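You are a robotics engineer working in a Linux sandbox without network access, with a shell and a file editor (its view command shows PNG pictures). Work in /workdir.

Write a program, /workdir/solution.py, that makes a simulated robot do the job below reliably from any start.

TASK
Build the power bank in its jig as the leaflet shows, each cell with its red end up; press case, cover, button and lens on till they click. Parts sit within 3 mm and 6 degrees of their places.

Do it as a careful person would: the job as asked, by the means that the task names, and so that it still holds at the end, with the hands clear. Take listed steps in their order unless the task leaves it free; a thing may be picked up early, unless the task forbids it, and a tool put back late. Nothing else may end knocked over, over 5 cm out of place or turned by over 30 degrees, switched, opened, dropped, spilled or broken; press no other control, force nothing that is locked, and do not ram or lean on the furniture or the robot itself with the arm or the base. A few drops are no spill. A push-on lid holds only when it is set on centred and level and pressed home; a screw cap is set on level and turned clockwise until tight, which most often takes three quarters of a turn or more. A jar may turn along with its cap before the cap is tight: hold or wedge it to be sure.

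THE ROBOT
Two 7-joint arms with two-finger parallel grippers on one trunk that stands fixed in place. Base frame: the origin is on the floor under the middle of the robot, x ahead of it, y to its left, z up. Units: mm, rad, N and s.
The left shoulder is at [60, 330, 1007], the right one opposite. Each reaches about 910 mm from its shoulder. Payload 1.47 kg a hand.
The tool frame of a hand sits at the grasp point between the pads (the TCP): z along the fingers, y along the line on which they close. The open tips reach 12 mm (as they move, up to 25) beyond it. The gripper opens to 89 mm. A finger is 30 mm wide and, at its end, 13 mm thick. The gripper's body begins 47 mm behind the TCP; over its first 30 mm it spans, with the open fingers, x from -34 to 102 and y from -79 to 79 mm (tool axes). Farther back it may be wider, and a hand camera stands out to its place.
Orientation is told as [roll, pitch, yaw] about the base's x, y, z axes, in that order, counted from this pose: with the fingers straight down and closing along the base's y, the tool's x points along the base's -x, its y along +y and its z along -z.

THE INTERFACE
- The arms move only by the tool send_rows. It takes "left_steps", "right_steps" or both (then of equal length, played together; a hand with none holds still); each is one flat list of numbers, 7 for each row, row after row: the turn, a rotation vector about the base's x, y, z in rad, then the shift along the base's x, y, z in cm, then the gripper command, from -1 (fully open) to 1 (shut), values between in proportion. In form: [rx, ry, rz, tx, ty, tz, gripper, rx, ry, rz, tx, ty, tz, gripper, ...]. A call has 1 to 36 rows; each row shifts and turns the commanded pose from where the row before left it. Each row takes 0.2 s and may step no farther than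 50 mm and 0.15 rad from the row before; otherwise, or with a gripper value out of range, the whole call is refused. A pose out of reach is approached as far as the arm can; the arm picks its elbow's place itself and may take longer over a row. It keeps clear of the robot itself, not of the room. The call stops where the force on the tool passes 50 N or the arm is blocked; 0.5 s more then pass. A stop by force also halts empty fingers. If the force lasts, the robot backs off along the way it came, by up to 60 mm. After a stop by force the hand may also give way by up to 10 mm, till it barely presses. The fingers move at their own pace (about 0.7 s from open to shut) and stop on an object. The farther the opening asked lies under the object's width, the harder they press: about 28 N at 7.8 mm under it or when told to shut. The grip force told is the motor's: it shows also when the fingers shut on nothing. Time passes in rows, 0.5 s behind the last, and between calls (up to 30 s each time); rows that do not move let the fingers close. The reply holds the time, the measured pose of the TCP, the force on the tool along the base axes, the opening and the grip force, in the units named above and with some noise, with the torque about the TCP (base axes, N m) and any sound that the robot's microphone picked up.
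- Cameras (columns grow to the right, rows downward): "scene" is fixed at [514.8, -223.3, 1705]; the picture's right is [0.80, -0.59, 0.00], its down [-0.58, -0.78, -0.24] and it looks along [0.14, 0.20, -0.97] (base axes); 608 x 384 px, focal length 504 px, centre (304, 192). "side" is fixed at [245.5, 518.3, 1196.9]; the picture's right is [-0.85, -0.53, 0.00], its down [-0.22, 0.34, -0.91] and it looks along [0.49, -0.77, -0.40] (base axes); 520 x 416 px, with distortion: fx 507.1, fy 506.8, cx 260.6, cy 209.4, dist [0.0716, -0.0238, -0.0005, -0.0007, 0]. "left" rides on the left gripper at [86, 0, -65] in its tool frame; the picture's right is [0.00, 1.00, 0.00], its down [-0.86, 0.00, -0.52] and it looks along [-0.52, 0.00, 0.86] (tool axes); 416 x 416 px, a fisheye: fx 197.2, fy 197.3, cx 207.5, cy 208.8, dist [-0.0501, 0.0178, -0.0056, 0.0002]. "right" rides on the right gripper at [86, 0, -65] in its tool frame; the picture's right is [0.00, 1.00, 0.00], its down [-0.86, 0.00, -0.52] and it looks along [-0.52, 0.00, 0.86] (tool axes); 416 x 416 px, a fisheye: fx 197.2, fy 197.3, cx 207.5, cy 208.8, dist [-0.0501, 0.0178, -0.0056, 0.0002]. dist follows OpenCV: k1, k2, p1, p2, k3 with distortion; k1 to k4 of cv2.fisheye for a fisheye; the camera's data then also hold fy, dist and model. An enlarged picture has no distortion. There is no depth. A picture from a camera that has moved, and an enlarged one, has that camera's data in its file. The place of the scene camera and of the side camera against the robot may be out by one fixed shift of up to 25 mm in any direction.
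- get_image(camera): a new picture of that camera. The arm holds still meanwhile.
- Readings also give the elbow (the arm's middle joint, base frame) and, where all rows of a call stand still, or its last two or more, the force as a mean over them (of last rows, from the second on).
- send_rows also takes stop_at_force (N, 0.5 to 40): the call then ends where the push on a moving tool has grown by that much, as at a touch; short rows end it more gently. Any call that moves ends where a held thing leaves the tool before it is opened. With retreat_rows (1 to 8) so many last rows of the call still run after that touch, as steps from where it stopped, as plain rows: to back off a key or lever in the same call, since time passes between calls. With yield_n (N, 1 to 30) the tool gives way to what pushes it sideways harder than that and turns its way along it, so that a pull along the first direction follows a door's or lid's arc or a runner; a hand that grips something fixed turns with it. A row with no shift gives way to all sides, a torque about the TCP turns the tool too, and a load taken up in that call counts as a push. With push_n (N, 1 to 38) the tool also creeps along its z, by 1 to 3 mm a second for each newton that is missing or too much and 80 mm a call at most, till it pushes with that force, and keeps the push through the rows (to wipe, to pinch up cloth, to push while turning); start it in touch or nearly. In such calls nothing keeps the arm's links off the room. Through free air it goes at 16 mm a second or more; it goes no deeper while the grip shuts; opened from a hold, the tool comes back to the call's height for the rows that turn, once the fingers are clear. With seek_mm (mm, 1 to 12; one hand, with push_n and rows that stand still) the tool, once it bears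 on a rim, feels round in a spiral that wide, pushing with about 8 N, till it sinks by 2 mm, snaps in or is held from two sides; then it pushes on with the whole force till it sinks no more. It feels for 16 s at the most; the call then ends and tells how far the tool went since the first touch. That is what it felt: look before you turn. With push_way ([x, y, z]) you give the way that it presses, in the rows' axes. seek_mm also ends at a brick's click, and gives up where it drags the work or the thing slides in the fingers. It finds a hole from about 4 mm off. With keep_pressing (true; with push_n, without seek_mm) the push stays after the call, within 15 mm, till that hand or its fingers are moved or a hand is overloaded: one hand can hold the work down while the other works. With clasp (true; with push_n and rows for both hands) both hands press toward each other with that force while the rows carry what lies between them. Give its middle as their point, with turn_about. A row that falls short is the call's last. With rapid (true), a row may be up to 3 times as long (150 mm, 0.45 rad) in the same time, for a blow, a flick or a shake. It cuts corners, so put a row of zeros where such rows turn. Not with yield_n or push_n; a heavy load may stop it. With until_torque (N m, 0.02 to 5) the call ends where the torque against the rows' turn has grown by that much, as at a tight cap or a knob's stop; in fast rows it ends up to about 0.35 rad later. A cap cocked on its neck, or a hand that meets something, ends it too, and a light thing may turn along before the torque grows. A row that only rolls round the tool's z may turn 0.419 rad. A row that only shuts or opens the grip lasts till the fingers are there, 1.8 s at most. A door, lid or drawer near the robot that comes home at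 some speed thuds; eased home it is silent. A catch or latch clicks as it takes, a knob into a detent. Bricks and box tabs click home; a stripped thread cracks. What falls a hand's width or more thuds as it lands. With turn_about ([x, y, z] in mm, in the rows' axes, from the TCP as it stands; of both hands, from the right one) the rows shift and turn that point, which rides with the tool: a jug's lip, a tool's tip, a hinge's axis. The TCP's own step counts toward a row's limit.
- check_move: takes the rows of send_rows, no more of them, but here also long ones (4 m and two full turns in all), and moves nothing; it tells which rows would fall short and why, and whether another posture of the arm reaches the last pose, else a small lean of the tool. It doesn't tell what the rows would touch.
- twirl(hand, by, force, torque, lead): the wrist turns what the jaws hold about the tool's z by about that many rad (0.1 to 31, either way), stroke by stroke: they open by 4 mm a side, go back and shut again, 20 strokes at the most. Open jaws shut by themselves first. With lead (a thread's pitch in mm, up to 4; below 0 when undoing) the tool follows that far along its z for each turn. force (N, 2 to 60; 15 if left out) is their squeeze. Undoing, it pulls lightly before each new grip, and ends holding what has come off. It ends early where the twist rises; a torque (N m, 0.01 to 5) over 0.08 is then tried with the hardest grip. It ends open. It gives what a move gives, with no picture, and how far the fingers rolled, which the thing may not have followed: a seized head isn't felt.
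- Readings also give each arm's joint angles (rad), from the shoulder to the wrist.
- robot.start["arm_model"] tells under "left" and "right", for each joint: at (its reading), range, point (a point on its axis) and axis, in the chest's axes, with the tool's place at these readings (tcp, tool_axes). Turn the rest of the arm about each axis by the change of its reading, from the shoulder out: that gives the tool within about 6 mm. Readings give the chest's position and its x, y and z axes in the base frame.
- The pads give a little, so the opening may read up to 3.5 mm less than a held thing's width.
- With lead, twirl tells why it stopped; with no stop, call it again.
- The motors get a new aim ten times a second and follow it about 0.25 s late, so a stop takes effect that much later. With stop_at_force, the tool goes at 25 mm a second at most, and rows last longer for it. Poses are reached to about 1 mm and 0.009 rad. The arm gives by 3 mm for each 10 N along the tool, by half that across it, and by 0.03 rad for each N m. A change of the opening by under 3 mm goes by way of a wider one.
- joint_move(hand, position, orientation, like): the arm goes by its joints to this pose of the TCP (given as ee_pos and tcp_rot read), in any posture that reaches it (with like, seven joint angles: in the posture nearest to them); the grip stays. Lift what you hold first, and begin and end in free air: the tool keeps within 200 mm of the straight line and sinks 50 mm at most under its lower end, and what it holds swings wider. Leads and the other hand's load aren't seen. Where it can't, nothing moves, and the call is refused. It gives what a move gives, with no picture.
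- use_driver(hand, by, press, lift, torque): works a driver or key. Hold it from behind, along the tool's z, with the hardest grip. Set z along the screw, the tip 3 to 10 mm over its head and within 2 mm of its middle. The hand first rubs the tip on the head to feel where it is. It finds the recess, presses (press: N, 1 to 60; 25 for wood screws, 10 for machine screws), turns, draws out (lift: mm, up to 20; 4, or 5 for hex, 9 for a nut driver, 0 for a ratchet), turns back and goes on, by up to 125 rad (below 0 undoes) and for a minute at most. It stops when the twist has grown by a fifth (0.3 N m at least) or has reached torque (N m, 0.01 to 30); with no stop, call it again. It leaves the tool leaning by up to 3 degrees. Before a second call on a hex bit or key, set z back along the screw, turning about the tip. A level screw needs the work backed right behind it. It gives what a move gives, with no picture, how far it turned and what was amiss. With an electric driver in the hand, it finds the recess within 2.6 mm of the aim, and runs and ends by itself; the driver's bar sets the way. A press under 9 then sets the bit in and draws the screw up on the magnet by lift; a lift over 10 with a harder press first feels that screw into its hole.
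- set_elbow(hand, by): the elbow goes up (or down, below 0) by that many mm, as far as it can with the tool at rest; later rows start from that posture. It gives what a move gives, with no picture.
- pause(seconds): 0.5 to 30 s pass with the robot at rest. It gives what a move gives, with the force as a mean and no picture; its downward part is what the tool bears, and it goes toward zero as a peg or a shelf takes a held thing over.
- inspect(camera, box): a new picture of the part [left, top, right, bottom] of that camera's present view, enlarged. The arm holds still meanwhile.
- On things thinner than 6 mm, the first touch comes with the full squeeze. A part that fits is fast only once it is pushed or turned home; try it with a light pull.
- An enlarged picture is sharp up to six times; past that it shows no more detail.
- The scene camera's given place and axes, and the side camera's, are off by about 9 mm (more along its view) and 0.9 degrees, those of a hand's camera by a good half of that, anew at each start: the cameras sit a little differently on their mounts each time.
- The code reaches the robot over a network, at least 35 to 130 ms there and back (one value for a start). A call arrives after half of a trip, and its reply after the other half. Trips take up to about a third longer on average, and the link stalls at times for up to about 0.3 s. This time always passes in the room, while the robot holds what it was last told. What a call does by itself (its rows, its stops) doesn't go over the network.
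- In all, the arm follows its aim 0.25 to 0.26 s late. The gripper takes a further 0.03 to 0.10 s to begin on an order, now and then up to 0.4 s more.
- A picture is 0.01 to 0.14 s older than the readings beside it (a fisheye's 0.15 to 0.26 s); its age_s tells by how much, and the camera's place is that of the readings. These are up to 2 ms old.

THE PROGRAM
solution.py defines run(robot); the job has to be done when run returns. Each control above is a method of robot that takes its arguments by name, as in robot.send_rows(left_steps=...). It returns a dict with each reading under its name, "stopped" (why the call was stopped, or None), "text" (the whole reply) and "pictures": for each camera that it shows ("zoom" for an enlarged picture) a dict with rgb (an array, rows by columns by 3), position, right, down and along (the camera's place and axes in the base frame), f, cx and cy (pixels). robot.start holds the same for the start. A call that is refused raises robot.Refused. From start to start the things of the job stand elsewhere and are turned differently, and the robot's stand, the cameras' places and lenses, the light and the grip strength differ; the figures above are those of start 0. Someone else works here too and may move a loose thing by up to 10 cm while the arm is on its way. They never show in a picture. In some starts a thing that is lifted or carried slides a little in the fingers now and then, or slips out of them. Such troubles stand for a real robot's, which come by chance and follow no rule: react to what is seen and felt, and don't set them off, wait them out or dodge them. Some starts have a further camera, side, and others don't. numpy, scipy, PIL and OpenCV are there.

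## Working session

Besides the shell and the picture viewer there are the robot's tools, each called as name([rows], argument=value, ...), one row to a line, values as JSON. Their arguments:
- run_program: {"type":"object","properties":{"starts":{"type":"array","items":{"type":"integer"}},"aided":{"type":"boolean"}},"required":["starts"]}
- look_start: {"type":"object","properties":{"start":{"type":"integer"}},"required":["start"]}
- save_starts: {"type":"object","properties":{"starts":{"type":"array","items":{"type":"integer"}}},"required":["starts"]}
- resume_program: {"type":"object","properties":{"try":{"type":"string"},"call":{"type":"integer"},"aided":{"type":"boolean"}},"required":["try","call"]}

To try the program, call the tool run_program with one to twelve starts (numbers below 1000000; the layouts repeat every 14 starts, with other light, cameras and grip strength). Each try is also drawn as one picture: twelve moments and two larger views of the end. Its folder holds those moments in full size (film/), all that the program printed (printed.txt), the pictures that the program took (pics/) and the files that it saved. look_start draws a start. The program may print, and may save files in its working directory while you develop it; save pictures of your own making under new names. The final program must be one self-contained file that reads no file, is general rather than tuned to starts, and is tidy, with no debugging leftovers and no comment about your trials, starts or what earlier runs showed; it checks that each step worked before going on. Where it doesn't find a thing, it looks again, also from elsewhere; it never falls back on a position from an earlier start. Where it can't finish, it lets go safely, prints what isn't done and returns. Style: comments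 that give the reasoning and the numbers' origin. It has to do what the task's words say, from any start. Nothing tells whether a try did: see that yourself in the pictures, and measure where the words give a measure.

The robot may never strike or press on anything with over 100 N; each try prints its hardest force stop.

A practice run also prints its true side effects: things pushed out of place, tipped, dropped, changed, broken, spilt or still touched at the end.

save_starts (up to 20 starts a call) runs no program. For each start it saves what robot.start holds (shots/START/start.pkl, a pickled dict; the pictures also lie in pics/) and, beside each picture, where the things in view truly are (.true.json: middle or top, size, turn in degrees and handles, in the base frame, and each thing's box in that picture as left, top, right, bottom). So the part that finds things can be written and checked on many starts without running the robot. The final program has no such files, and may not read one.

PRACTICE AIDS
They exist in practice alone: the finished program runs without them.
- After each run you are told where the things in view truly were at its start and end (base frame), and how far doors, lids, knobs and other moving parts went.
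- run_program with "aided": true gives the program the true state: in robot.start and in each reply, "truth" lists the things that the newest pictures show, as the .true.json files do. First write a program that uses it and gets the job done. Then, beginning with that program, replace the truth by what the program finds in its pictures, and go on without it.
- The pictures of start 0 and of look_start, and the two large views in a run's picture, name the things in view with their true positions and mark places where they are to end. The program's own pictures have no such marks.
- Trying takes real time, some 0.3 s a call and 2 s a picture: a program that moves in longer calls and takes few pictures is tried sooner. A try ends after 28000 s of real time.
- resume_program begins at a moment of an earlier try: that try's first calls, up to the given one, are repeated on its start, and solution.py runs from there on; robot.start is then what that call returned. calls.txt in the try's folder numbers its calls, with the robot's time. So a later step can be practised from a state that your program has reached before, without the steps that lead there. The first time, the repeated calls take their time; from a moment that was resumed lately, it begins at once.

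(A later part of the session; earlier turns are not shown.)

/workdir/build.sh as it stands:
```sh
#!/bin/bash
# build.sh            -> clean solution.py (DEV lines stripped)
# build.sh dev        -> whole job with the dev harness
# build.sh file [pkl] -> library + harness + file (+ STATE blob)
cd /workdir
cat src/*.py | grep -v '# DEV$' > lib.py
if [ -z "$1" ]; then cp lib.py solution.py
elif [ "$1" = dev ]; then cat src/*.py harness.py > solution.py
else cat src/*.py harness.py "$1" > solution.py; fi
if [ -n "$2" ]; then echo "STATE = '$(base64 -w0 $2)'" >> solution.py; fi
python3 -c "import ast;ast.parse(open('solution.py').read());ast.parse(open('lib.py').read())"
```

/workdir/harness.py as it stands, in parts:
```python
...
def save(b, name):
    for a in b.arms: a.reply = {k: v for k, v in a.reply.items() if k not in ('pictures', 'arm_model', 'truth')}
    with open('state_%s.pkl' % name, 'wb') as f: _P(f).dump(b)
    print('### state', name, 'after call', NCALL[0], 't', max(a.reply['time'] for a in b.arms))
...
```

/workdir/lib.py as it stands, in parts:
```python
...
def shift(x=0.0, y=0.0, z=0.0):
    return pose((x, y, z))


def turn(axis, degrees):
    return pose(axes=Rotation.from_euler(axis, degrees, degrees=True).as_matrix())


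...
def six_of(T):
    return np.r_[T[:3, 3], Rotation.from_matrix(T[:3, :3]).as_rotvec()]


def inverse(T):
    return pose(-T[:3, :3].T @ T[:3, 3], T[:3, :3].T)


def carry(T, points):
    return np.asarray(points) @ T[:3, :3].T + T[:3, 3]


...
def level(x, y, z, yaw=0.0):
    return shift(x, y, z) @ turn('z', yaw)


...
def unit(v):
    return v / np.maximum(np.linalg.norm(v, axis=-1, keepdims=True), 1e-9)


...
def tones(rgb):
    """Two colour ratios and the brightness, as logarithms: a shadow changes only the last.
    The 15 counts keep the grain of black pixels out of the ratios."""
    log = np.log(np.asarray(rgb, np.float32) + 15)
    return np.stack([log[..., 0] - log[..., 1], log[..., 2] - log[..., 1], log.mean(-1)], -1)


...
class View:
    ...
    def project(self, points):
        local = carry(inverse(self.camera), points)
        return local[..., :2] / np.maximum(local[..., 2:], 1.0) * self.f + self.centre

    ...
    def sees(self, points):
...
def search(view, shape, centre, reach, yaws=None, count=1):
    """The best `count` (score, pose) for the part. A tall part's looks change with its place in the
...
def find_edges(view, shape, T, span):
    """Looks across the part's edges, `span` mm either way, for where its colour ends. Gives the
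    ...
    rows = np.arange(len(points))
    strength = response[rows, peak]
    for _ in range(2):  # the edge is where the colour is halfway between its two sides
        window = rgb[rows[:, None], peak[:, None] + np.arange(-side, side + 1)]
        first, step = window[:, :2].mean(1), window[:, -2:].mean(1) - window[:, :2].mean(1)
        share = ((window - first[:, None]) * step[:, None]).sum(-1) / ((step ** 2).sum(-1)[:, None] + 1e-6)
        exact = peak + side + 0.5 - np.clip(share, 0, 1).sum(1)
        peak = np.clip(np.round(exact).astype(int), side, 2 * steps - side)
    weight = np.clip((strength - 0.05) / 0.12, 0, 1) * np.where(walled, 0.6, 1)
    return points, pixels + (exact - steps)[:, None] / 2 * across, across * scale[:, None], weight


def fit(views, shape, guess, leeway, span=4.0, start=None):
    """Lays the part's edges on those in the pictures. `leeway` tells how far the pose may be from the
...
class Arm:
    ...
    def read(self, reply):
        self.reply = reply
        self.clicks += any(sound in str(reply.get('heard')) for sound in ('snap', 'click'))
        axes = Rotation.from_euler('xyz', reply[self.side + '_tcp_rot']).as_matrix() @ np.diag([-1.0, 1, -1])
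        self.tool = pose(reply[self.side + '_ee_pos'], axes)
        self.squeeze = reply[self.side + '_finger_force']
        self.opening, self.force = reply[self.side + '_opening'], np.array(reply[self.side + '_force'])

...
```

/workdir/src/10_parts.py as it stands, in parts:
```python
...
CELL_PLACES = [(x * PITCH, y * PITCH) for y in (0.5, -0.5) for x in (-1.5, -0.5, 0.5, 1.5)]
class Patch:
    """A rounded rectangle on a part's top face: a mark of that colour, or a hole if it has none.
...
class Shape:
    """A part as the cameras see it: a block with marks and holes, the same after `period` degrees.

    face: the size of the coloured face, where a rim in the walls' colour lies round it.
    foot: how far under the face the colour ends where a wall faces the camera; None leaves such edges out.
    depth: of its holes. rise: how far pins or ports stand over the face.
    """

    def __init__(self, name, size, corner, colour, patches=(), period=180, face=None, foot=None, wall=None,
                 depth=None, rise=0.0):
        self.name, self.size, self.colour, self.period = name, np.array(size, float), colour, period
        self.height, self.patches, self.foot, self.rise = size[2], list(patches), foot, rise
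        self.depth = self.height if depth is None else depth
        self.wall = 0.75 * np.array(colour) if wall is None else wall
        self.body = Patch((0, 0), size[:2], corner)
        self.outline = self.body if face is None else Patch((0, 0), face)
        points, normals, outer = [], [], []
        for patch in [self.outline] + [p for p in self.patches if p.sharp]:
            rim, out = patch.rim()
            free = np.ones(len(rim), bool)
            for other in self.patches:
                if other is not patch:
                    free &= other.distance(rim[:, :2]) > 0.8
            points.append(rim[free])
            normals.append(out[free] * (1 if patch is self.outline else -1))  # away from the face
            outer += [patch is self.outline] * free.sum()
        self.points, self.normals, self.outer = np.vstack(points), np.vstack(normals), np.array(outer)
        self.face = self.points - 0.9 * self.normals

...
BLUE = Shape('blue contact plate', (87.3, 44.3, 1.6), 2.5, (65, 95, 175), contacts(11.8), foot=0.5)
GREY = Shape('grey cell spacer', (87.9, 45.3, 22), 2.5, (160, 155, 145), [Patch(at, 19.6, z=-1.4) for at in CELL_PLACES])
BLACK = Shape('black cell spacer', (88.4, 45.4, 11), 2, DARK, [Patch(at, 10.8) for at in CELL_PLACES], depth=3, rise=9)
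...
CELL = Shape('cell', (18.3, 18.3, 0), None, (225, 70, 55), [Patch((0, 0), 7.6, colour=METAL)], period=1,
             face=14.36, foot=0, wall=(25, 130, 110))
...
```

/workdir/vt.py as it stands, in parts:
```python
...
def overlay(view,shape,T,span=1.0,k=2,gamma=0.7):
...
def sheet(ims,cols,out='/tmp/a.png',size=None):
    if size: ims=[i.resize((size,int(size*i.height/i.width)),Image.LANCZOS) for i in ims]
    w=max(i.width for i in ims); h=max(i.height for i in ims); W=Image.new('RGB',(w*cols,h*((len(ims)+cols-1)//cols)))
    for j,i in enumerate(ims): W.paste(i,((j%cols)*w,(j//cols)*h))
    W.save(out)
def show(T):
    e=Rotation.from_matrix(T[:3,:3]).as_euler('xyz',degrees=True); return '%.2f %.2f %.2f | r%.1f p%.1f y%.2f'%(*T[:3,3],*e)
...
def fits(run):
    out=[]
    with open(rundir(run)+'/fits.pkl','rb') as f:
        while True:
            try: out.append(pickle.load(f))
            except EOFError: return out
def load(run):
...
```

View /tmp/a.png

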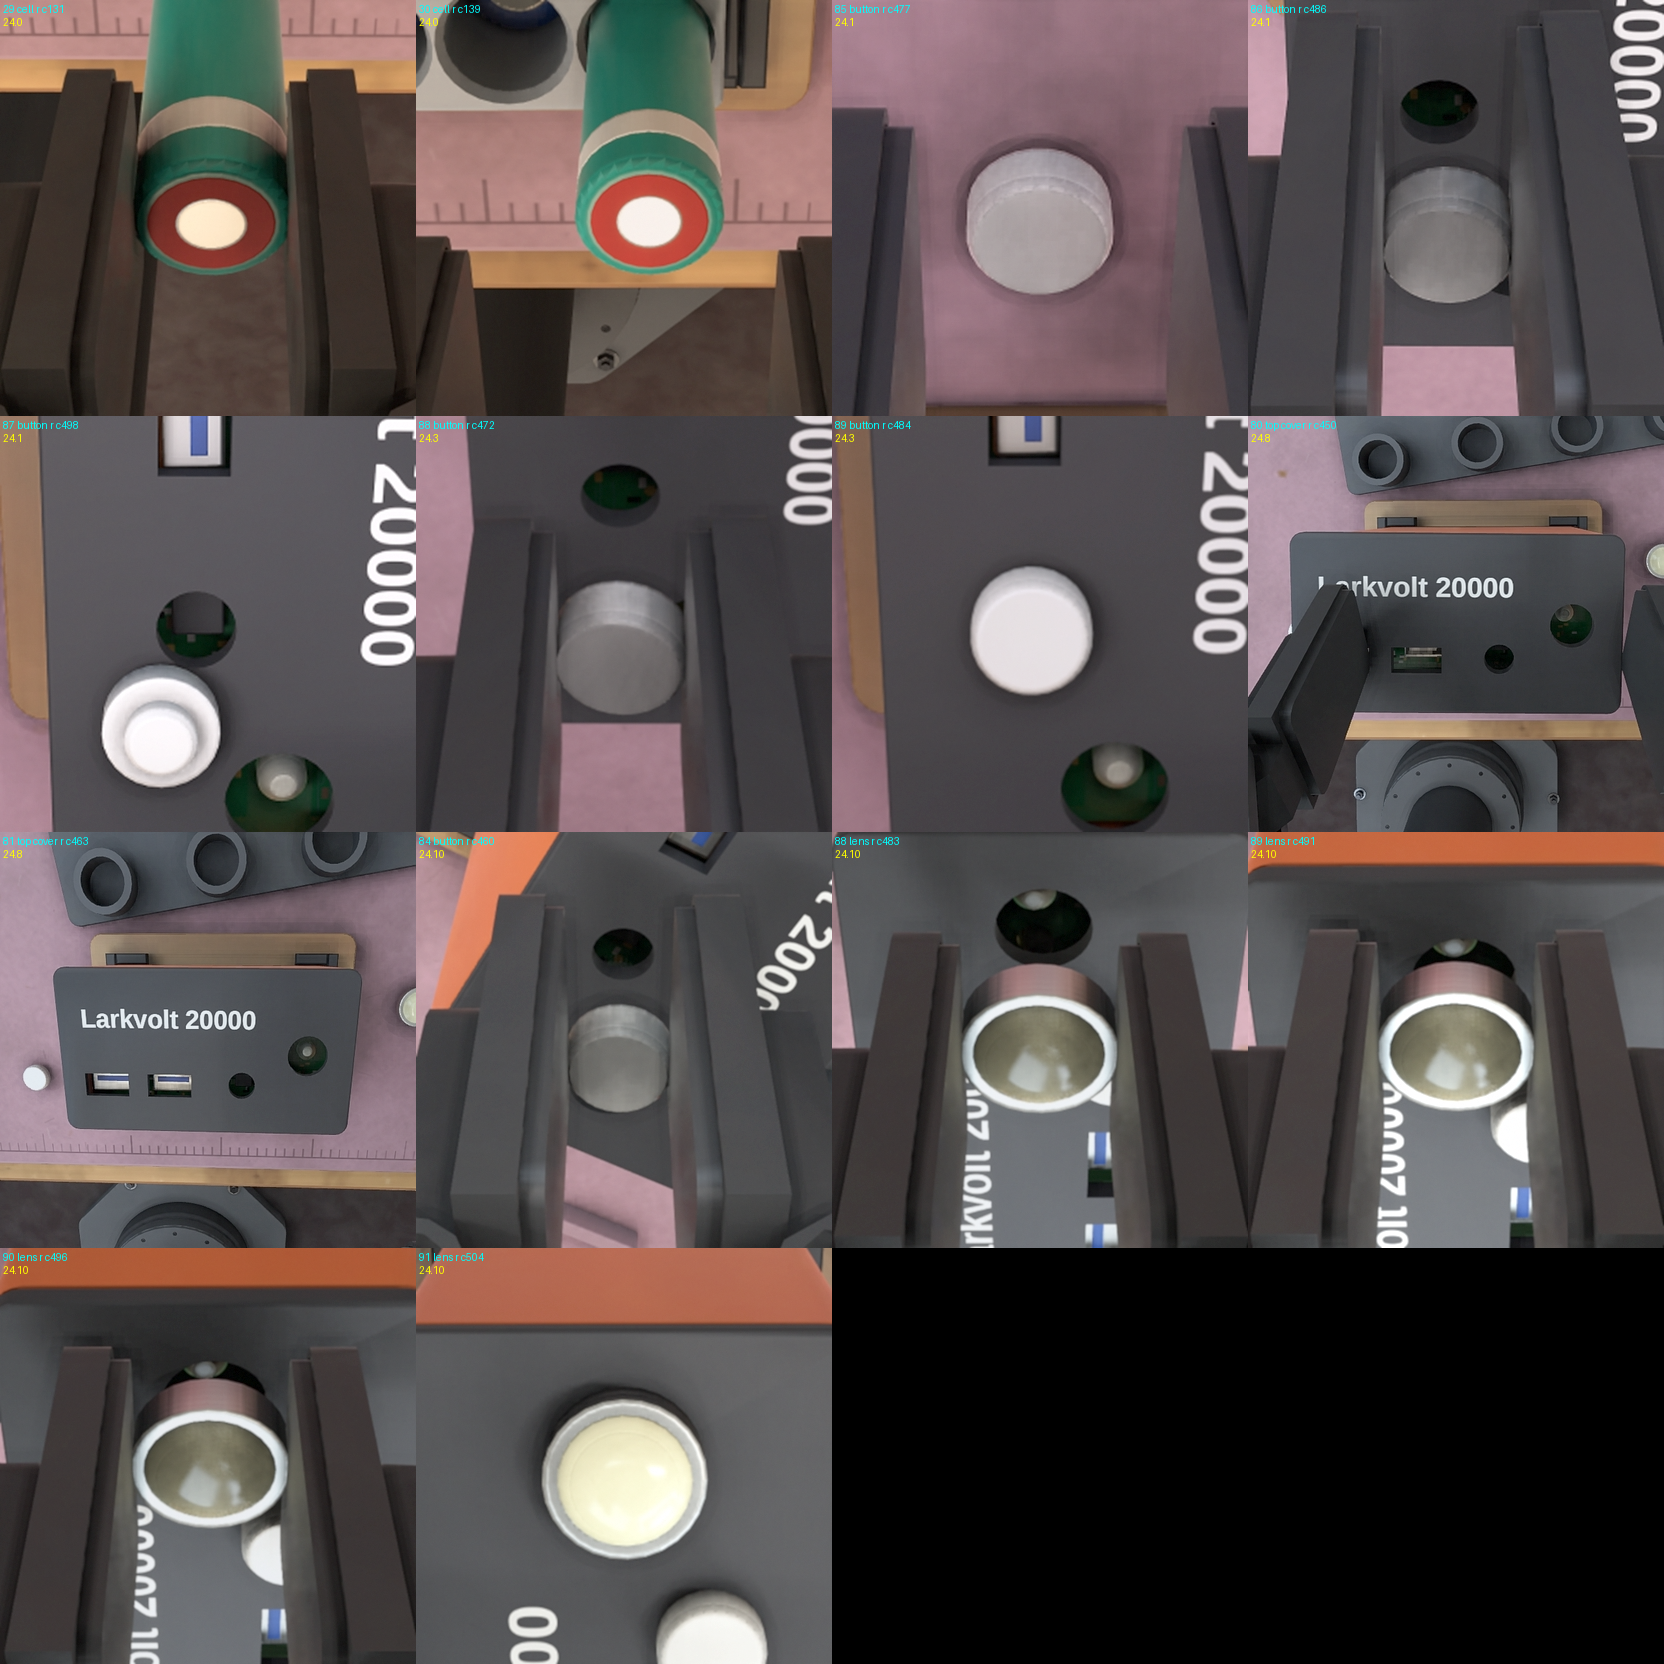

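```bash
cd /workdir && for s in 1 3 4 8 10; do python3 - <<E
import re
L=open('runs/024_start$s/moves.txt').read().split('\n')
for i,l in enumerate(L[:-2]):
    if "'force': 6" in l:
        f=lambda l:(l.split()[0],re.search(r'err (\[.*?\])',l).group(1),re.search(r'F (\[.*?\])',l).group(1),l.split('}')[-1][:40])
        F=[float(x) for x in f(l)[2][1:-1].split()]
        if F[2]>3: print($s,*f(l),'->',*f(L[i+1]))
E
done; python3 - <<'E'
from vt import *
V=load('24.0'); v=V[30]
g=level(581.0,-150.6,737.3+78.5)
for lw in ((3,3,2,.1,.1,.1),):
  for sp in (2,3):
    T,q=fit([v],CELL,g,lw,span=sp); print(show(T),q)
print(v.sees(carry(T,CELL.points)).mean(), v.opening)
e=find_edges(v,CELL,T,1.0); print(len(e[0]),len(CELL.points),e[3])
overlay(v,CELL,T).save('/tmp/a.png')
E
```

```text
1 337 [0.46 0.39 2.22] [-0.7  0.9  3.7]   -> 339 [0.56 0.79 0.92] [-1.3 -0.5  0.3]  
1 410 [-0.59  0.15  1.59] [-1.2 -0.4  3.3]   -> 412 [-1.29 -0.55  0.09] [-0.4  0.6 -0.1]  
1 465 [-0.31 -0.03  1.99] [-3.3 -0.4  5.1]   -> 467 [ 0.69 -0.03 -0.31] [ 0.3 -0.4  0.8]  
1 489 [ 0.22 -0.01  3.4 ] [-2.1 -1.7  5.2]   -> 493 [-0.18 -0.61 -9.5 ] [ 0.9  0.1 -0.7]  
3 453 [-0.3  -0.31  2.45] [-3.  -0.1  5.1]   -> 455 [ 1.   -0.11 -0.35] [-0.8 -0.1 -1.4]  
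3 475 [0.73 0.1  2.86] [-1.6 -1.7  5.1]   -> 479 [-0.67 -0.   -9.5 ] [-0.2  0.7  0.8]  
4 126 [0.64 0.1  2.13] [-1.2  0.   3.8]   -> 128 [ 0.34 -0.3   0.13] [-0.7  0.7  0.7]  
4 307 [ 0.55 -0.06  2.27] [-0.1  1.1  3.5]   -> 309 [ 0.45 -0.76  0.27] [0.6 0.5 0.3]  
4 455 [0.41 0.08 2.8 ] [-1.6 -0.1  3.8]   -> 457 [ 0.31 -0.12  0.2 ] [-0.3  0.4  0. ]  
4 521 [ 0.75 -0.22  2.53] [-0.5 -1.5  3.2]   -> 523 [ 0.25  0.48 -0.17] [0.  0.4 0. ]  
4 588 [0.94 0.02 3.21] [-1.9 -1.2  3.3]   -> 590 [0.54 0.02 0.31] [-1.1  0.3  0.1]  
8 117 [ 1.21 -0.1   2.2 ] [-2.2  0.1  3.9]   -> 119 [ 0.61 -0.1   1.  ] [-0.4  0.  -0.4]  
8 315 [ 0.71 -1.14  2.19] [0.  0.3 4.3]   -> 317 [ 1.71  0.26 -0.31] [-1.2  0.6 -0.2]  
8 399 [1.07 0.37 1.98] [-1.8 -0.9  4.1]   -> 401 [ 0.47 -0.03 -0.22] [-0.3 -0.5 -0.3]  
8 454 [ 0.29 -0.06  3.33] [-2.   0.   5.5]   -> 458 [ 0.29  0.34 -7.  ] [-0.5  0.  -1.1]  
10 377 [ 0.72 -0.65  2.41] [-1.   0.7  3.4]   -> 379 [ 0.02 -0.75 -0.09] [0.  0.2 0. ]  
10 439 [-0.2  -0.09  2.84] [-1.5 -1.3  5.2]   -> 441 [-0.9   0.51 -0.46] [-1.  -0.1  0.2]  
580.92 -151.82 815.68 | r0.0 p-0.0 y0.00 1.0
580.92 -151.82 815.68 | r0.0 p-0.0 y0.00 1.0
1.0 30.0
56 56 [0.6 0.6 0.6 0.6 0.6 0.6 0.6 0.6 0.6 1.  1.  1.  1.  1.  1.  1.  1.  1.  1.  1.  1.  1.  1.  1.  1.  1.  1.  0.6 0.6 0.6 0.6 0.6 0.6 0.6 0.6 0.6 1.  1.  1.  1.  1.  1.
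 1.  1.  1.  1.  1.  1.  1.  1.  1.  1.  1.  1.  1.  1. ]
```

View /tmp/a.png

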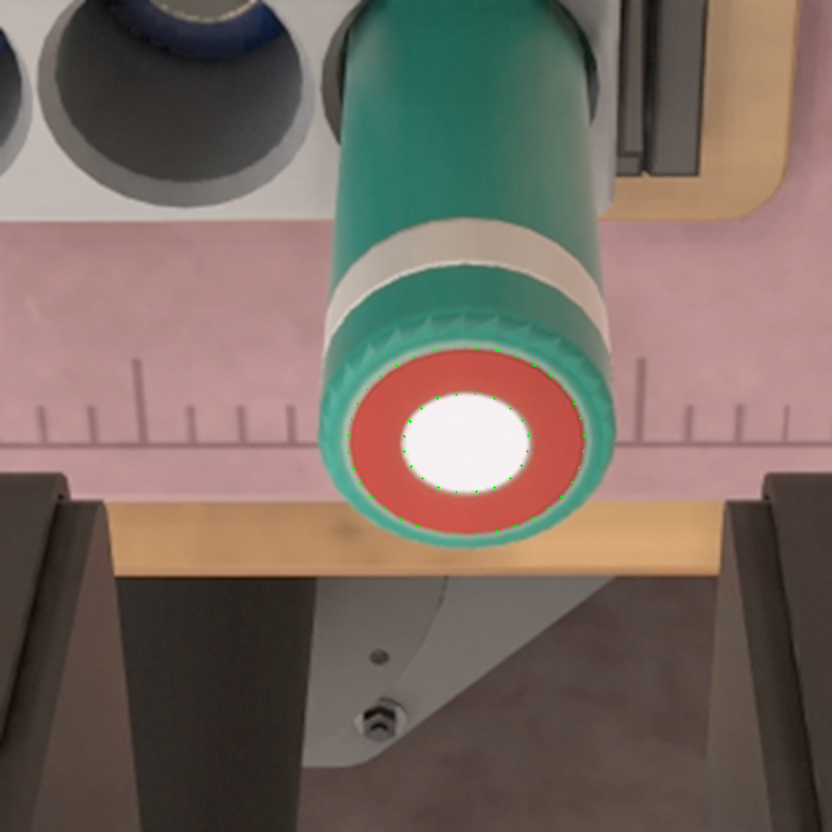

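```bash
cd /workdir && cat > fo.py <<'E'
# fo.py shape run... : overlays of the fits of that shape
from vt import *
import lib
name=sys.argv[1]; ims=[]
sh=getattr(lib,name)
for run in sys.argv[2:]:
    V=load(run)
    for f in fits(run):
        if f['shape']==name:
            print(run,f['views'],show(f['T']),'q %.2f'%f['q'],f['leeway'])
            if len(f['views'])==1 and V[f['views'][0]].tag:
                im=overlay(V[f['views'][0]],sh,f['T'],k=2); ImageDraw.Draw(im).text((3,3),f"{run} {f['views']} q{f['q']:.2f}",fill=(0,255,255)); ims.append(im)
sheet(ims[:int(__import__('os').environ.get('N',8))],int(__import__('os').environ.get('C',2)))
E
N=4 python3 fo.py GREY 24.0 24.1 24.3 24.4 24.8 24.10
```

```text
24.0 [18] 592.10 -288.45 759.36 | r0.0 p-0.2 y87.14 q 0.79 (6, 6, 0.3, 0.2, 0.2, 10)
24.0 [24] 593.12 -288.88 759.31 | r-0.0 p-0.0 y88.26 q 0.74 (6, 6, 0.3, 0.2, 0.2, 10)
24.0 [25] 592.84 -289.19 759.19 | r0.0 p-0.0 y88.35 q 0.59 (6, 6, 0.3, 0.2, 0.2, 10)
24.0 [24, 25] 592.98 -289.08 759.03 | r0.0 p-0.0 y88.32 q 0.66 (6, 6, 0.3, 0.2, 0.2, 10)
24.0 [26] 591.82 -116.34 794.27 | r-0.3 p1.0 y90.01 q 0.54 (4, 4, 2, 8, 8, 6)
24.0 [27] 592.23 -116.88 772.70 | r-0.1 p-0.7 y89.93 q 0.62 (3, 3, 3, 8, 6, 4)
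24.1 [17] 584.08 -296.89 758.29 | r-0.1 p-0.1 y88.94 q 0.82 (6, 6, 0.3, 0.2, 0.2, 10)
24.1 [24] 583.38 -297.08 758.24 | r0.0 p0.0 y88.78 q 0.64 (6, 6, 0.3, 0.2, 0.2, 10)
24.1 [25] 583.25 -296.24 758.29 | r-0.0 p0.1 y88.89 q 0.59 (6, 6, 0.3, 0.2, 0.2, 10)
24.1 [24, 25] 583.29 -296.16 758.30 | r0.0 p0.0 y88.91 q 0.59 (6, 6, 0.3, 0.2, 0.2, 10)
24.1 [26] 591.18 -117.00 795.94 | r0.0 p1.1 y90.10 q 0.52 (4, 4, 2, 8, 8, 6)
24.1 [27] 592.25 -118.03 784.14 | r-0.0 p0.1 y90.17 q 0.51 (4, 4, 2, 8, 8, 6)
24.1 [28] 592.51 -117.97 784.39 | r-0.1 p0.1 y89.63 q 0.51 (4, 4, 2, 8, 8, 6)
24.1 [29] 593.98 -117.41 784.32 | r-0.1 p0.1 y89.66 q 0.53 (4, 4, 2, 8, 8, 6)
24.1 [30] 591.14 -117.65 772.63 | r-0.2 p-0.7 y89.87 q 0.63 (3, 3, 3, 8, 6, 4)
24.3 [17] 574.58 -304.06 758.59 | r-0.0 p0.0 y90.24 q 0.64 (6, 6, 0.3, 0.2, 0.2, 10)
24.3 [27] 574.91 -302.79 758.61 | r0.0 p0.0 y89.93 q 0.78 (6, 6, 0.3, 0.2, 0.2, 10)
24.3 [28] 574.86 -302.53 758.59 | r0.0 p-0.0 y90.12 q 0.60 (6, 6, 0.3, 0.2, 0.2, 10)
24.3 [27, 28] 574.90 -302.71 758.73 | r-0.0 p0.0 y90.02 q 0.70 (6, 6, 0.3, 0.2, 0.2, 10)
24.3 [29] 591.71 -118.69 795.09 | r0.1 p-1.5 y90.49 q 0.55 (4, 4, 2, 8, 8, 6)
24.3 [30] 592.35 -117.49 773.33 | r-0.1 p-0.5 y89.72 q 0.69 (3, 3, 3, 8, 6, 4)
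24.4 [17] 588.53 -294.99 759.11 | r-0.1 p-0.1 y88.06 q 0.80 (6, 6, 0.3, 0.2, 0.2, 10)
24.4 [30] 589.59 -294.32 759.11 | r0.0 p-0.0 y88.02 q 0.80 (6, 6, 0.3, 0.2, 0.2, 10)
24.4 [31] 589.65 -295.10 759.30 | r0.0 p0.1 y88.07 q 0.62 (6, 6, 0.3, 0.2, 0.2, 10)
24.4 [30, 31] 589.63 -294.38 759.19 | r-0.0 p-0.0 y88.06 q 0.77 (6, 6, 0.3, 0.2, 0.2, 10)
24.4 [32] 591.02 -118.79 794.46 | r0.2 p-0.2 y89.74 q 0.72 (4, 4, 2, 8, 8, 6)
24.4 [33] 592.38 -117.80 773.34 | r0.3 p0.9 y89.93 q 0.87 (3, 3, 3, 8, 6, 4)
24.8 [17] 585.94 -291.29 758.40 | r-0.1 p-0.0 y97.67 q 0.83 (6, 6, 0.3, 0.2, 0.2, 10)
24.8 [23] 585.42 -290.59 758.29 | r-0.0 p0.0 y97.59 q 0.70 (6, 6, 0.3, 0.2, 0.2, 10)
24.8 [24] 585.77 -291.10 758.43 | r-0.0 p-0.0 y97.63 q 0.77 (6, 6, 0.3, 0.2, 0.2, 10)
24.8 [23, 24] 585.63 -290.79 758.77 | r-0.1 p-0.0 y97.60 q 0.70 (6, 6, 0.3, 0.2, 0.2, 10)
24.8 [25] 593.59 -118.86 792.56 | r-1.1 p1.4 y90.58 q 0.75 (4, 4, 2, 8, 8, 6)
24.8 [26] 593.61 -117.31 785.11 | r-0.6 p0.0 y89.97 q 0.76 (4, 4, 2, 8, 8, 6)
24.8 [27] 592.55 -117.17 773.01 | r-1.3 p0.4 y89.91 q 0.87 (3, 3, 3, 8, 6, 4)
24.10 [17] 577.71 -291.93 758.49 | r-0.1 p-0.0 y98.75 q 0.72 (6, 6, 0.3, 0.2, 0.2, 10)
24.10 [27] 578.78 -291.29 758.58 | r0.0 p0.0 y98.69 q 0.68 (6, 6, 0.3, 0.2, 0.2, 10)
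24.10 [28] 579.36 -291.73 758.86 | r0.0 p0.1 y98.72 q 0.69 (6, 6, 0.3, 0.2, 0.2, 10)
24.10 [27, 28] 578.92 -291.34 758.74 | r-0.1 p-0.0 y98.74 q 0.68 (6, 6, 0.3, 0.2, 0.2, 10)
24.10 [29] 592.04 -118.88 794.73 | r0.8 p0.2 y90.18 q 0.63 (4, 4, 2, 8, 8, 6)
24.10 [30] 592.21 -117.11 773.26 | r-0.5 p0.8 y90.07 q 0.81 (3, 3, 3, 8, 6, 4)
```

View /tmp/a.png

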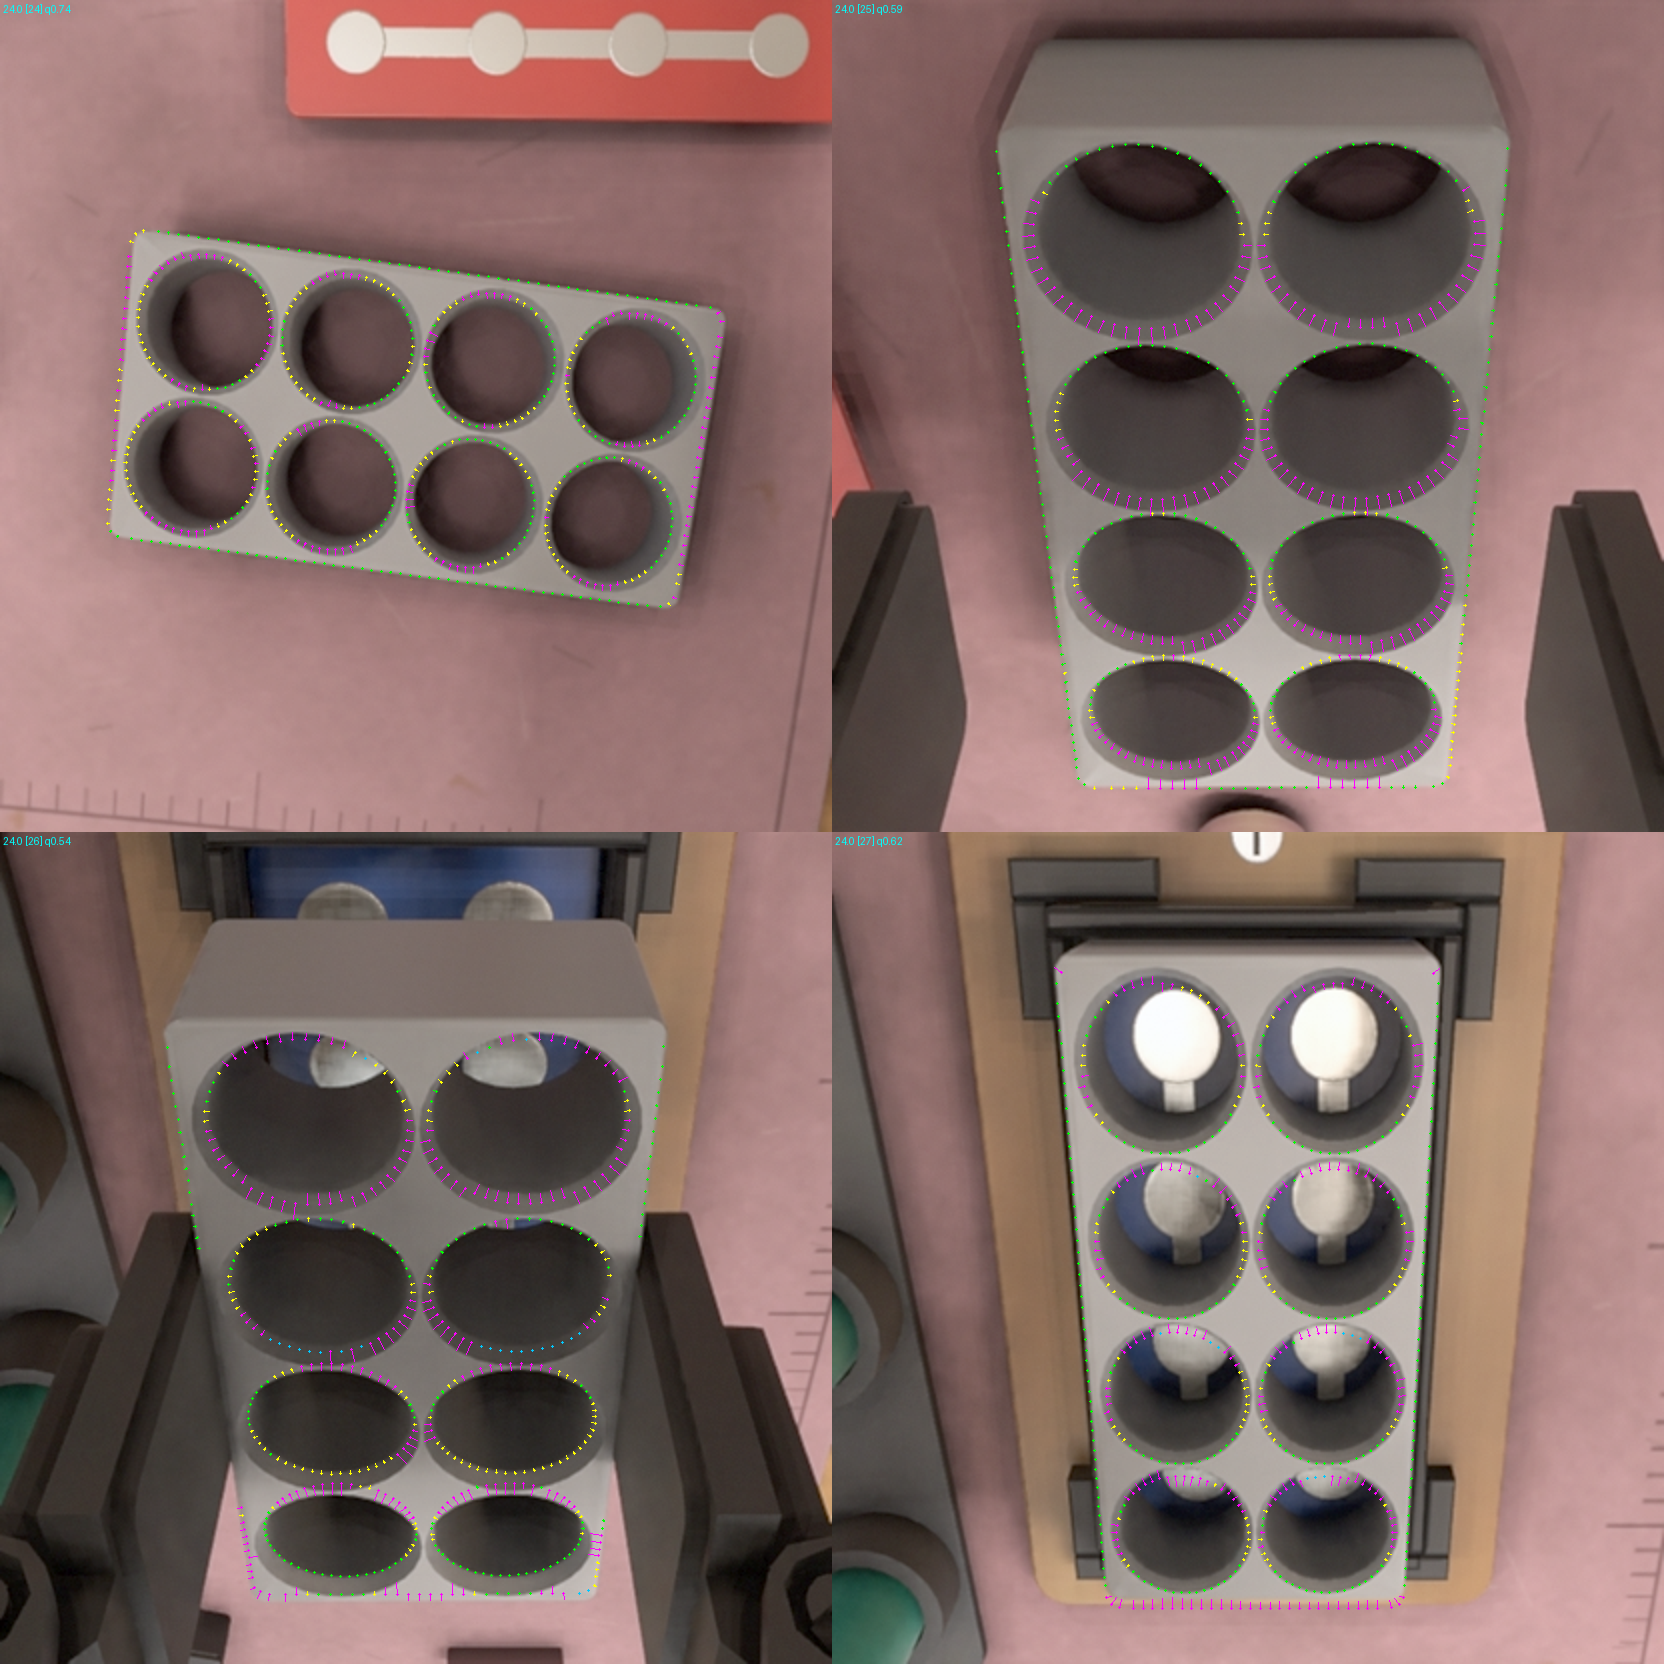

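```bash
cd /workdir && cat > t12.py <<'E'
from vt import *
from scipy.optimize import minimize
ang=np.arange(0,360,6)*np.pi/180; N=np.c_[np.cos(ang),np.sin(ang),0*ang]
def score(views,G,T,d1,d2,dep):
    s=0
    for v,g in zip(views,G):
        eye=carry(inverse(T),v.camera[:3,3])
        for at in CELL_PLACES:
            c=np.r_[at,0]
            for k,(d,z) in enumerate(((d1,0),(d2,-dep))):
                P=c+N*d/2+(0,0,z)
                a=v.project(carry(T,P+0.15*N)); b=v.project(carry(T,P-0.15*N)); m=(a+b)/2
                t=v.project(carry(T,P+0.1*np.cross(N,(0,0,1))))-m; t=unit(t); n=t[:,::-1]*(1,-1); n*=np.sign(((a-b)*n).sum(1))[:,None]
                f=lambda p: ndimage.map_coordinates(g,p[:,::-1].T,order=1)
                e=f(m+0.5*n)-f(m-0.5*n)
                ok=v.sees(carry(T,P))&(((eye-P)*N).sum(1)<10)   # far side only
                s+=np.sqrt(np.maximum(e[ok],0)+0.005).sum()
    return s
for run,ids in (('24.0',[24,25]),('24.3',[27,28]),('24.8',[23,24])):
    V=load(run); views=[V[i] for i in ids]
    T0=[f['T'] for f in fits(run) if f['views']==ids][0]
    G=[cv2.GaussianBlur(tones(v.rgb)[...,2],(0,0),0.8) for v in views]
    best=None
    for dx in (-0.5,0,0.5):
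      for dep in (1.0,1.8):
        r=minimize(lambda p:-score(views,G,T0@shift(*p[:3])@turn('z',p[3]),*p[4:]),[dx,0,0,0,21,19,dep],method='Powell',options=dict(xtol=0.02,ftol=1e-4,direc=np.eye(7)*0.2))
        if best is None or r.fun<best.fun: best=r
    print(run,best.x,best.fun,show(T0@shift(*best.x[:3])))
E
time python3 t12.py
```

```text
24.0 [-0.35 -0.06  0.14 -0.14 20.94 18.6   1.89] -534.73846 593.03 -289.43 759.17 | r0.0 p-0.0 y88.32
24.3 [-0.57 -0.03  0.37 -0.06 20.88 18.54  1.83] -464.96582 574.93 -303.28 759.10 | r-0.0 p0.0 y90.02
24.8 [-0.32  0.03  0.81 -0.03 20.94 18.58  1.82] -491.20685 585.63 -291.10 759.59 | r-0.1 p-0.0 y97.60
real	3m28.090s
user	3m27.067s
sys	0m0.850s
```

```bash
cd /workdir && python3 - <<'E'
def sub(path, old, new):
    s=open(path).read()
    assert s.count(old)==1,(path,old,s.count(old))
    open(path,'w').write(s.replace(old,new))
p='src/10_parts.py'
sub(p,"[Patch(at, 19.6, z=-1.4) for at in CELL_PLACES])","[Patch(at, 20.9) for at in CELL_PLACES],\n             funnel=(1.17, 1.85))")
sub(p,"depth=None, rise=0.0):","depth=None, rise=0.0, funnel=None):")
sub(p,"self.height, self.patches, self.foot, self.rise = size[2], list(patches), foot, rise","self.height, self.patches, self.foot, self.rise, self.funnel = size[2], list(patches), foot, rise, funnel")
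sub(p,"depth: of its holes. rise:","depth: of its holes. funnel: width and depth of the chamfer round them. rise:")
p='src/20_vision.py'
sub(p,"""    weight = np.clip((strength - 0.05)""","""    if shape.funnel:
        # A chamfer shows two edges, either of which may be the stronger; only together are they told apart.
        inner = view.project(carry(T, points + shape.funnel[0] * normals - (0, 0, shape.funnel[1])))
        apart = 2 * np.maximum(((inner - pixels) * across).sum(1), 0)
        fall = -ndimage.gaussian_filter1d(tones(rgb)[..., 2], 1.0, axis=1, order=1)
        second = ndimage.map_coordinates(abs(fall), np.broadcast_arrays(rows[:, None], steps + 2 * offsets + apart[:, None]), order=1)
        both = np.sqrt(np.maximum(fall, 0) * (second + 0.01)) * np.exp(-0.5 * (offsets * scale[:, None] / (1.5 * span)) ** 2)
        peak = both[:, 2 * side:-2 * side].argmax(1) + 2 * side
        window = both[rows[:, None], peak[:, None] + np.arange(-2, 3)] ** 2 + 1e-12
        hole = ~shape.outer[seen]
        exact[hole] = (peak + window @ np.arange(-2, 3) / window.sum(1))[hole]
        strength[hole] = 6 * both[rows, peak][hole]
    weight = np.clip((strength - 0.05)""")
E
./build.sh dev; cat > refit.py <<'E'
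# refit.py shape run... : repeat the logged fits with the present code
from vt import *
import lib,os
name=sys.argv[1]; ims=[]; sh=getattr(lib,name)
for run in sys.argv[2:]:
    V=load(run)
    for f in fits(run):
        if f['shape']==name and V[f['views'][0]].tag:
            T,q=fit([V[i] for i in f['views']],sh,f['guess'],f['leeway'],**f['kw'])
            d=six_of(inverse(f['guess'])@T)
            print(run,f['views'],show(T),'q %.2f (was %.2f)'%(q,f['q']),'vs guess',d[:3],np.degrees(d[3:]),'vs old',(T-f['T'])[:3,3])
            if len(f['views'])==1:
                im=overlay(V[f['views'][0]],sh,T,k=int(os.environ.get('K',2))); ImageDraw.Draw(im).text((3,3),f"{run} {f['views']} q{q:.2f}",fill=(0,255,255)); ims.append(im)
sheet(ims[int(os.environ.get('S',0)):][:int(os.environ.get('N',4))],int(os.environ.get('C',2)))
E
python3 refit.py GREY 24.0 24.1 24.3 24.4 24.8 24.10
```

```text
24.0 [24] 593.14 -289.44 759.28 | r0.0 p-0.0 y88.22 q 1.00 (was 0.74) vs guess [-0.94 -1.09 -0.27] [ 0.   -0.02  1.08] vs old [ 0.02 -0.56 -0.03]
24.0 [25] 592.91 -289.40 759.21 | r0.0 p0.0 y88.18 q 0.97 (was 0.59) vs guess [-0.53  0.2  -0.34] [ 0.01  0.01 -0.08] vs old [ 0.07 -0.21  0.01]
24.0 [24, 25] 593.05 -289.43 759.23 | r0.0 p0.0 y88.21 q 0.98 (was 0.66) vs guess [-0.23 -0.22 -0.32] [ 0.04  0.02 -0.14] vs old [ 0.07 -0.36  0.2 ]
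24.0 [26] 591.87 -117.39 795.31 | r-0.3 p0.2 y89.95 q 0.94 (was 0.54) vs guess [-0.24 -0.29 -0.12] [-0.31  0.03 -0.09] vs old [ 0.05 -1.05  1.05]
24.0 [27] 592.28 -118.03 772.44 | r0.2 p-0.2 y89.91 q 0.97 (was 0.62) vs guess [ 0.21 -0.36 -0.41] [ 0.18 -0.16 -0.03] vs old [ 0.05 -1.16 -0.25]
24.1 [24] 583.41 -297.42 758.69 | r0.0 p-0.0 y88.70 q 1.00 (was 0.64) vs guess [-0.54  0.66  0.28] [ 0.01 -0.04 -0.24] vs old [ 0.04 -0.34  0.45]
24.1 [25] 583.26 -296.72 758.53 | r0.0 p0.1 y88.79 q 0.99 (was 0.59) vs guess [0.36 0.12 0.12] [0.   0.11 0.01] vs old [ 0.02 -0.48  0.24]
24.1 [24, 25] 583.36 -297.46 759.12 | r-0.0 p0.3 y88.72 q 0.99 (was 0.59) vs guess [-1.22 -0.14  0.71] [-0.    0.32 -0.17] vs old [ 0.07 -1.3   0.81]
24.1 [26] 591.23 -118.54 796.79 | r0.0 p0.2 y90.00 q 0.94 (was 0.52) vs guess [-1.   -0.1   0.48] [ 0.04  0.21 -0.12] vs old [ 0.05 -1.54  0.84]
24.1 [27] 592.32 -119.58 784.95 | r0.1 p-0.8 y90.01 q 0.95 (was 0.51) vs guess [-1.57 -0.04  0.84] [ 0.01 -0.87 -0.09] vs old [ 0.07 -1.55  0.81]
24.1 [28] 592.56 -119.58 785.23 | r0.0 p-0.8 y89.51 q 0.95 (was 0.51) vs guess [-1.55 -0.08  0.79] [ 0.08 -0.86 -0.15] vs old [ 0.05 -1.61  0.84]
24.1 [29] 594.04 -118.87 785.15 | r0.0 p-0.8 y89.52 q 0.95 (was 0.53) vs guess [-1.6  -0.04  0.85] [ 0.1  -0.83 -0.11] vs old [ 0.05 -1.45  0.83]
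24.1 [30] 591.17 -118.80 772.56 | r0.0 p0.2 y89.88 q 0.98 (was 0.63) vs guess [-0.76  0.74  0.85] [ 0.05  0.16 -0.01] vs old [ 0.03 -1.15 -0.06]
24.3 [27] 574.97 -303.34 758.88 | r0.0 p0.0 y90.00 q 0.98 (was 0.78) vs guess [-1.29 -0.39  0.33] [ 0.    0.02 -0.24] vs old [ 0.06 -0.56  0.27]
24.3 [28] 574.89 -302.88 758.77 | r-0.0 p-0.0 y90.04 q 0.98 (was 0.60) vs guess [-0.09  0.02  0.22] [-0.   -0.03  0.1 ] vs old [ 0.02 -0.35  0.19]
24.3 [27, 28] 574.95 -303.26 759.17 | r-0.0 p0.1 y90.00 q 0.98 (was 0.70) vs guess [-0.73 -0.08  0.62] [-0.01  0.1  -0.12] vs old [ 0.05 -0.55  0.45]
24.3 [29] 591.94 -118.89 794.62 | r-0.2 p-0.0 y90.03 q 0.95 (was 0.55) vs guess [-0.28 -0.55  0.39] [-0.23 -0.01  0.  ] vs old [ 0.23 -0.2  -0.46]
24.3 [30] 592.33 -118.47 772.85 | r0.0 p0.1 y89.73 q 0.98 (was 0.69) vs guess [-0.21 -0.43  1.  ] [ 0.01  0.07 -0.38] vs old [-0.02 -0.98 -0.49]
24.4 [30] 589.60 -294.73 759.44 | r0.0 p0.1 y88.02 q 1.00 (was 0.80) vs guess [ 0.3  -1.06  0.21] [ 0.    0.05 -0.04] vs old [ 0.01 -0.41  0.33]
24.4 [31] 589.65 -295.06 759.49 | r0.0 p0.1 y88.04 q 1.00 (was 0.62) vs guess [-0.74 -0.08  0.27] [0.04 0.09 0.02] vs old [-0.    0.04  0.2 ]
24.4 [30, 31] 589.62 -294.69 759.80 | r0.1 p-0.0 y88.03 q 1.00 (was 0.77) vs guess [0.41 0.05 0.58] [ 0.06 -0.03 -0.03] vs old [-0.01 -0.31  0.62]
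24.4 [32] 590.99 -118.65 795.14 | r-0.1 p0.0 y89.74 q 0.94 (was 0.72) vs guess [-0.38  0.59  0.45] [ 0.06  0.01 -0.1 ] vs old [-0.03  0.14  0.68]
24.4 [33] 592.41 -118.35 773.39 | r0.0 p-0.0 y89.94 q 0.99 (was 0.87) vs guess [-0.11 -0.57  0.86] [ 0.02 -0.02  0.  ] vs old [ 0.04 -0.55  0.05]
24.8 [23] 585.48 -291.03 758.76 | r-0.0 p-0.0 y97.63 q 1.00 (was 0.70) vs guess [0.32 0.43 0.25] [-0.01 -0.04 -0.03] vs old [ 0.06 -0.44  0.47]
24.8 [24] 585.81 -291.47 758.86 | r-0.0 p0.0 y97.61 q 1.00 (was 0.77) vs guess [-0.93 -0.27  0.35] [-0.01  0.03  0.02] vs old [ 0.04 -0.37  0.43]
24.8 [23, 24] 585.63 -291.11 759.39 | r-0.1 p-0.1 y97.65 q 1.00 (was 0.70) vs guess [0.01 0.14 0.87] [-0.06 -0.1   0.01] vs old [ 0.01 -0.33  0.61]
24.8 [25] 593.84 -118.57 793.95 | r-0.3 p0.2 y90.28 q 0.95 (was 0.75) vs guess [-0.6  -0.55  0.5 ] [ 0.05 -0.05  0.09] vs old [0.25 0.28 1.39]
24.8 [26] 593.86 -117.22 786.35 | r0.6 p-1.0 y89.63 q 0.95 (was 0.76) vs guess [ 0.25 -0.29  1.39] [ 0.77 -1.27 -0.28] vs old [0.25 0.09 1.24]
24.8 [27] 592.65 -117.73 772.94 | r0.1 p-0.2 y89.91 q 0.99 (was 0.87) vs guess [ 0.27 -0.85  1.13] [ 0.06 -0.17 -0.11] vs old [ 0.09 -0.57 -0.07]
24.10 [27] 578.92 -291.81 759.01 | r0.0 p0.0 y98.74 q 1.00 (was 0.68) vs guess [0.24 0.76 0.46] [ 0.    0.01 -0.02] vs old [ 0.14 -0.52  0.44]
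24.10 [28] 579.37 -291.76 759.09 | r0.0 p0.1 y98.67 q 0.98 (was 0.69) vs guess [-0.56 -0.51  0.55] [ 0.01  0.09 -0.01] vs old [ 0.01 -0.03  0.23]
24.10 [27, 28] 579.05 -291.78 759.20 | r-0.1 p0.0 y98.76 q 0.99 (was 0.68) vs guess [-0.    0.32  0.65] [-0.06  0.    0.05] vs old [ 0.13 -0.44  0.45]
24.10 [29] 592.18 -118.39 795.83 | r-0.1 p-0.0 y90.08 q 0.89 (was 0.63) vs guess [-0.39 -0.51  0.58] [ 0.07  0.01 -0.07] vs old [0.14 0.5  1.1 ]
24.10 [30] 592.29 -117.73 772.95 | r0.1 p-0.1 y90.08 q 0.99 (was 0.81) vs guess [ 0.58 -0.82  1.1 ] [ 0.06 -0.11  0.07] vs old [ 0.09 -0.61 -0.31]
```

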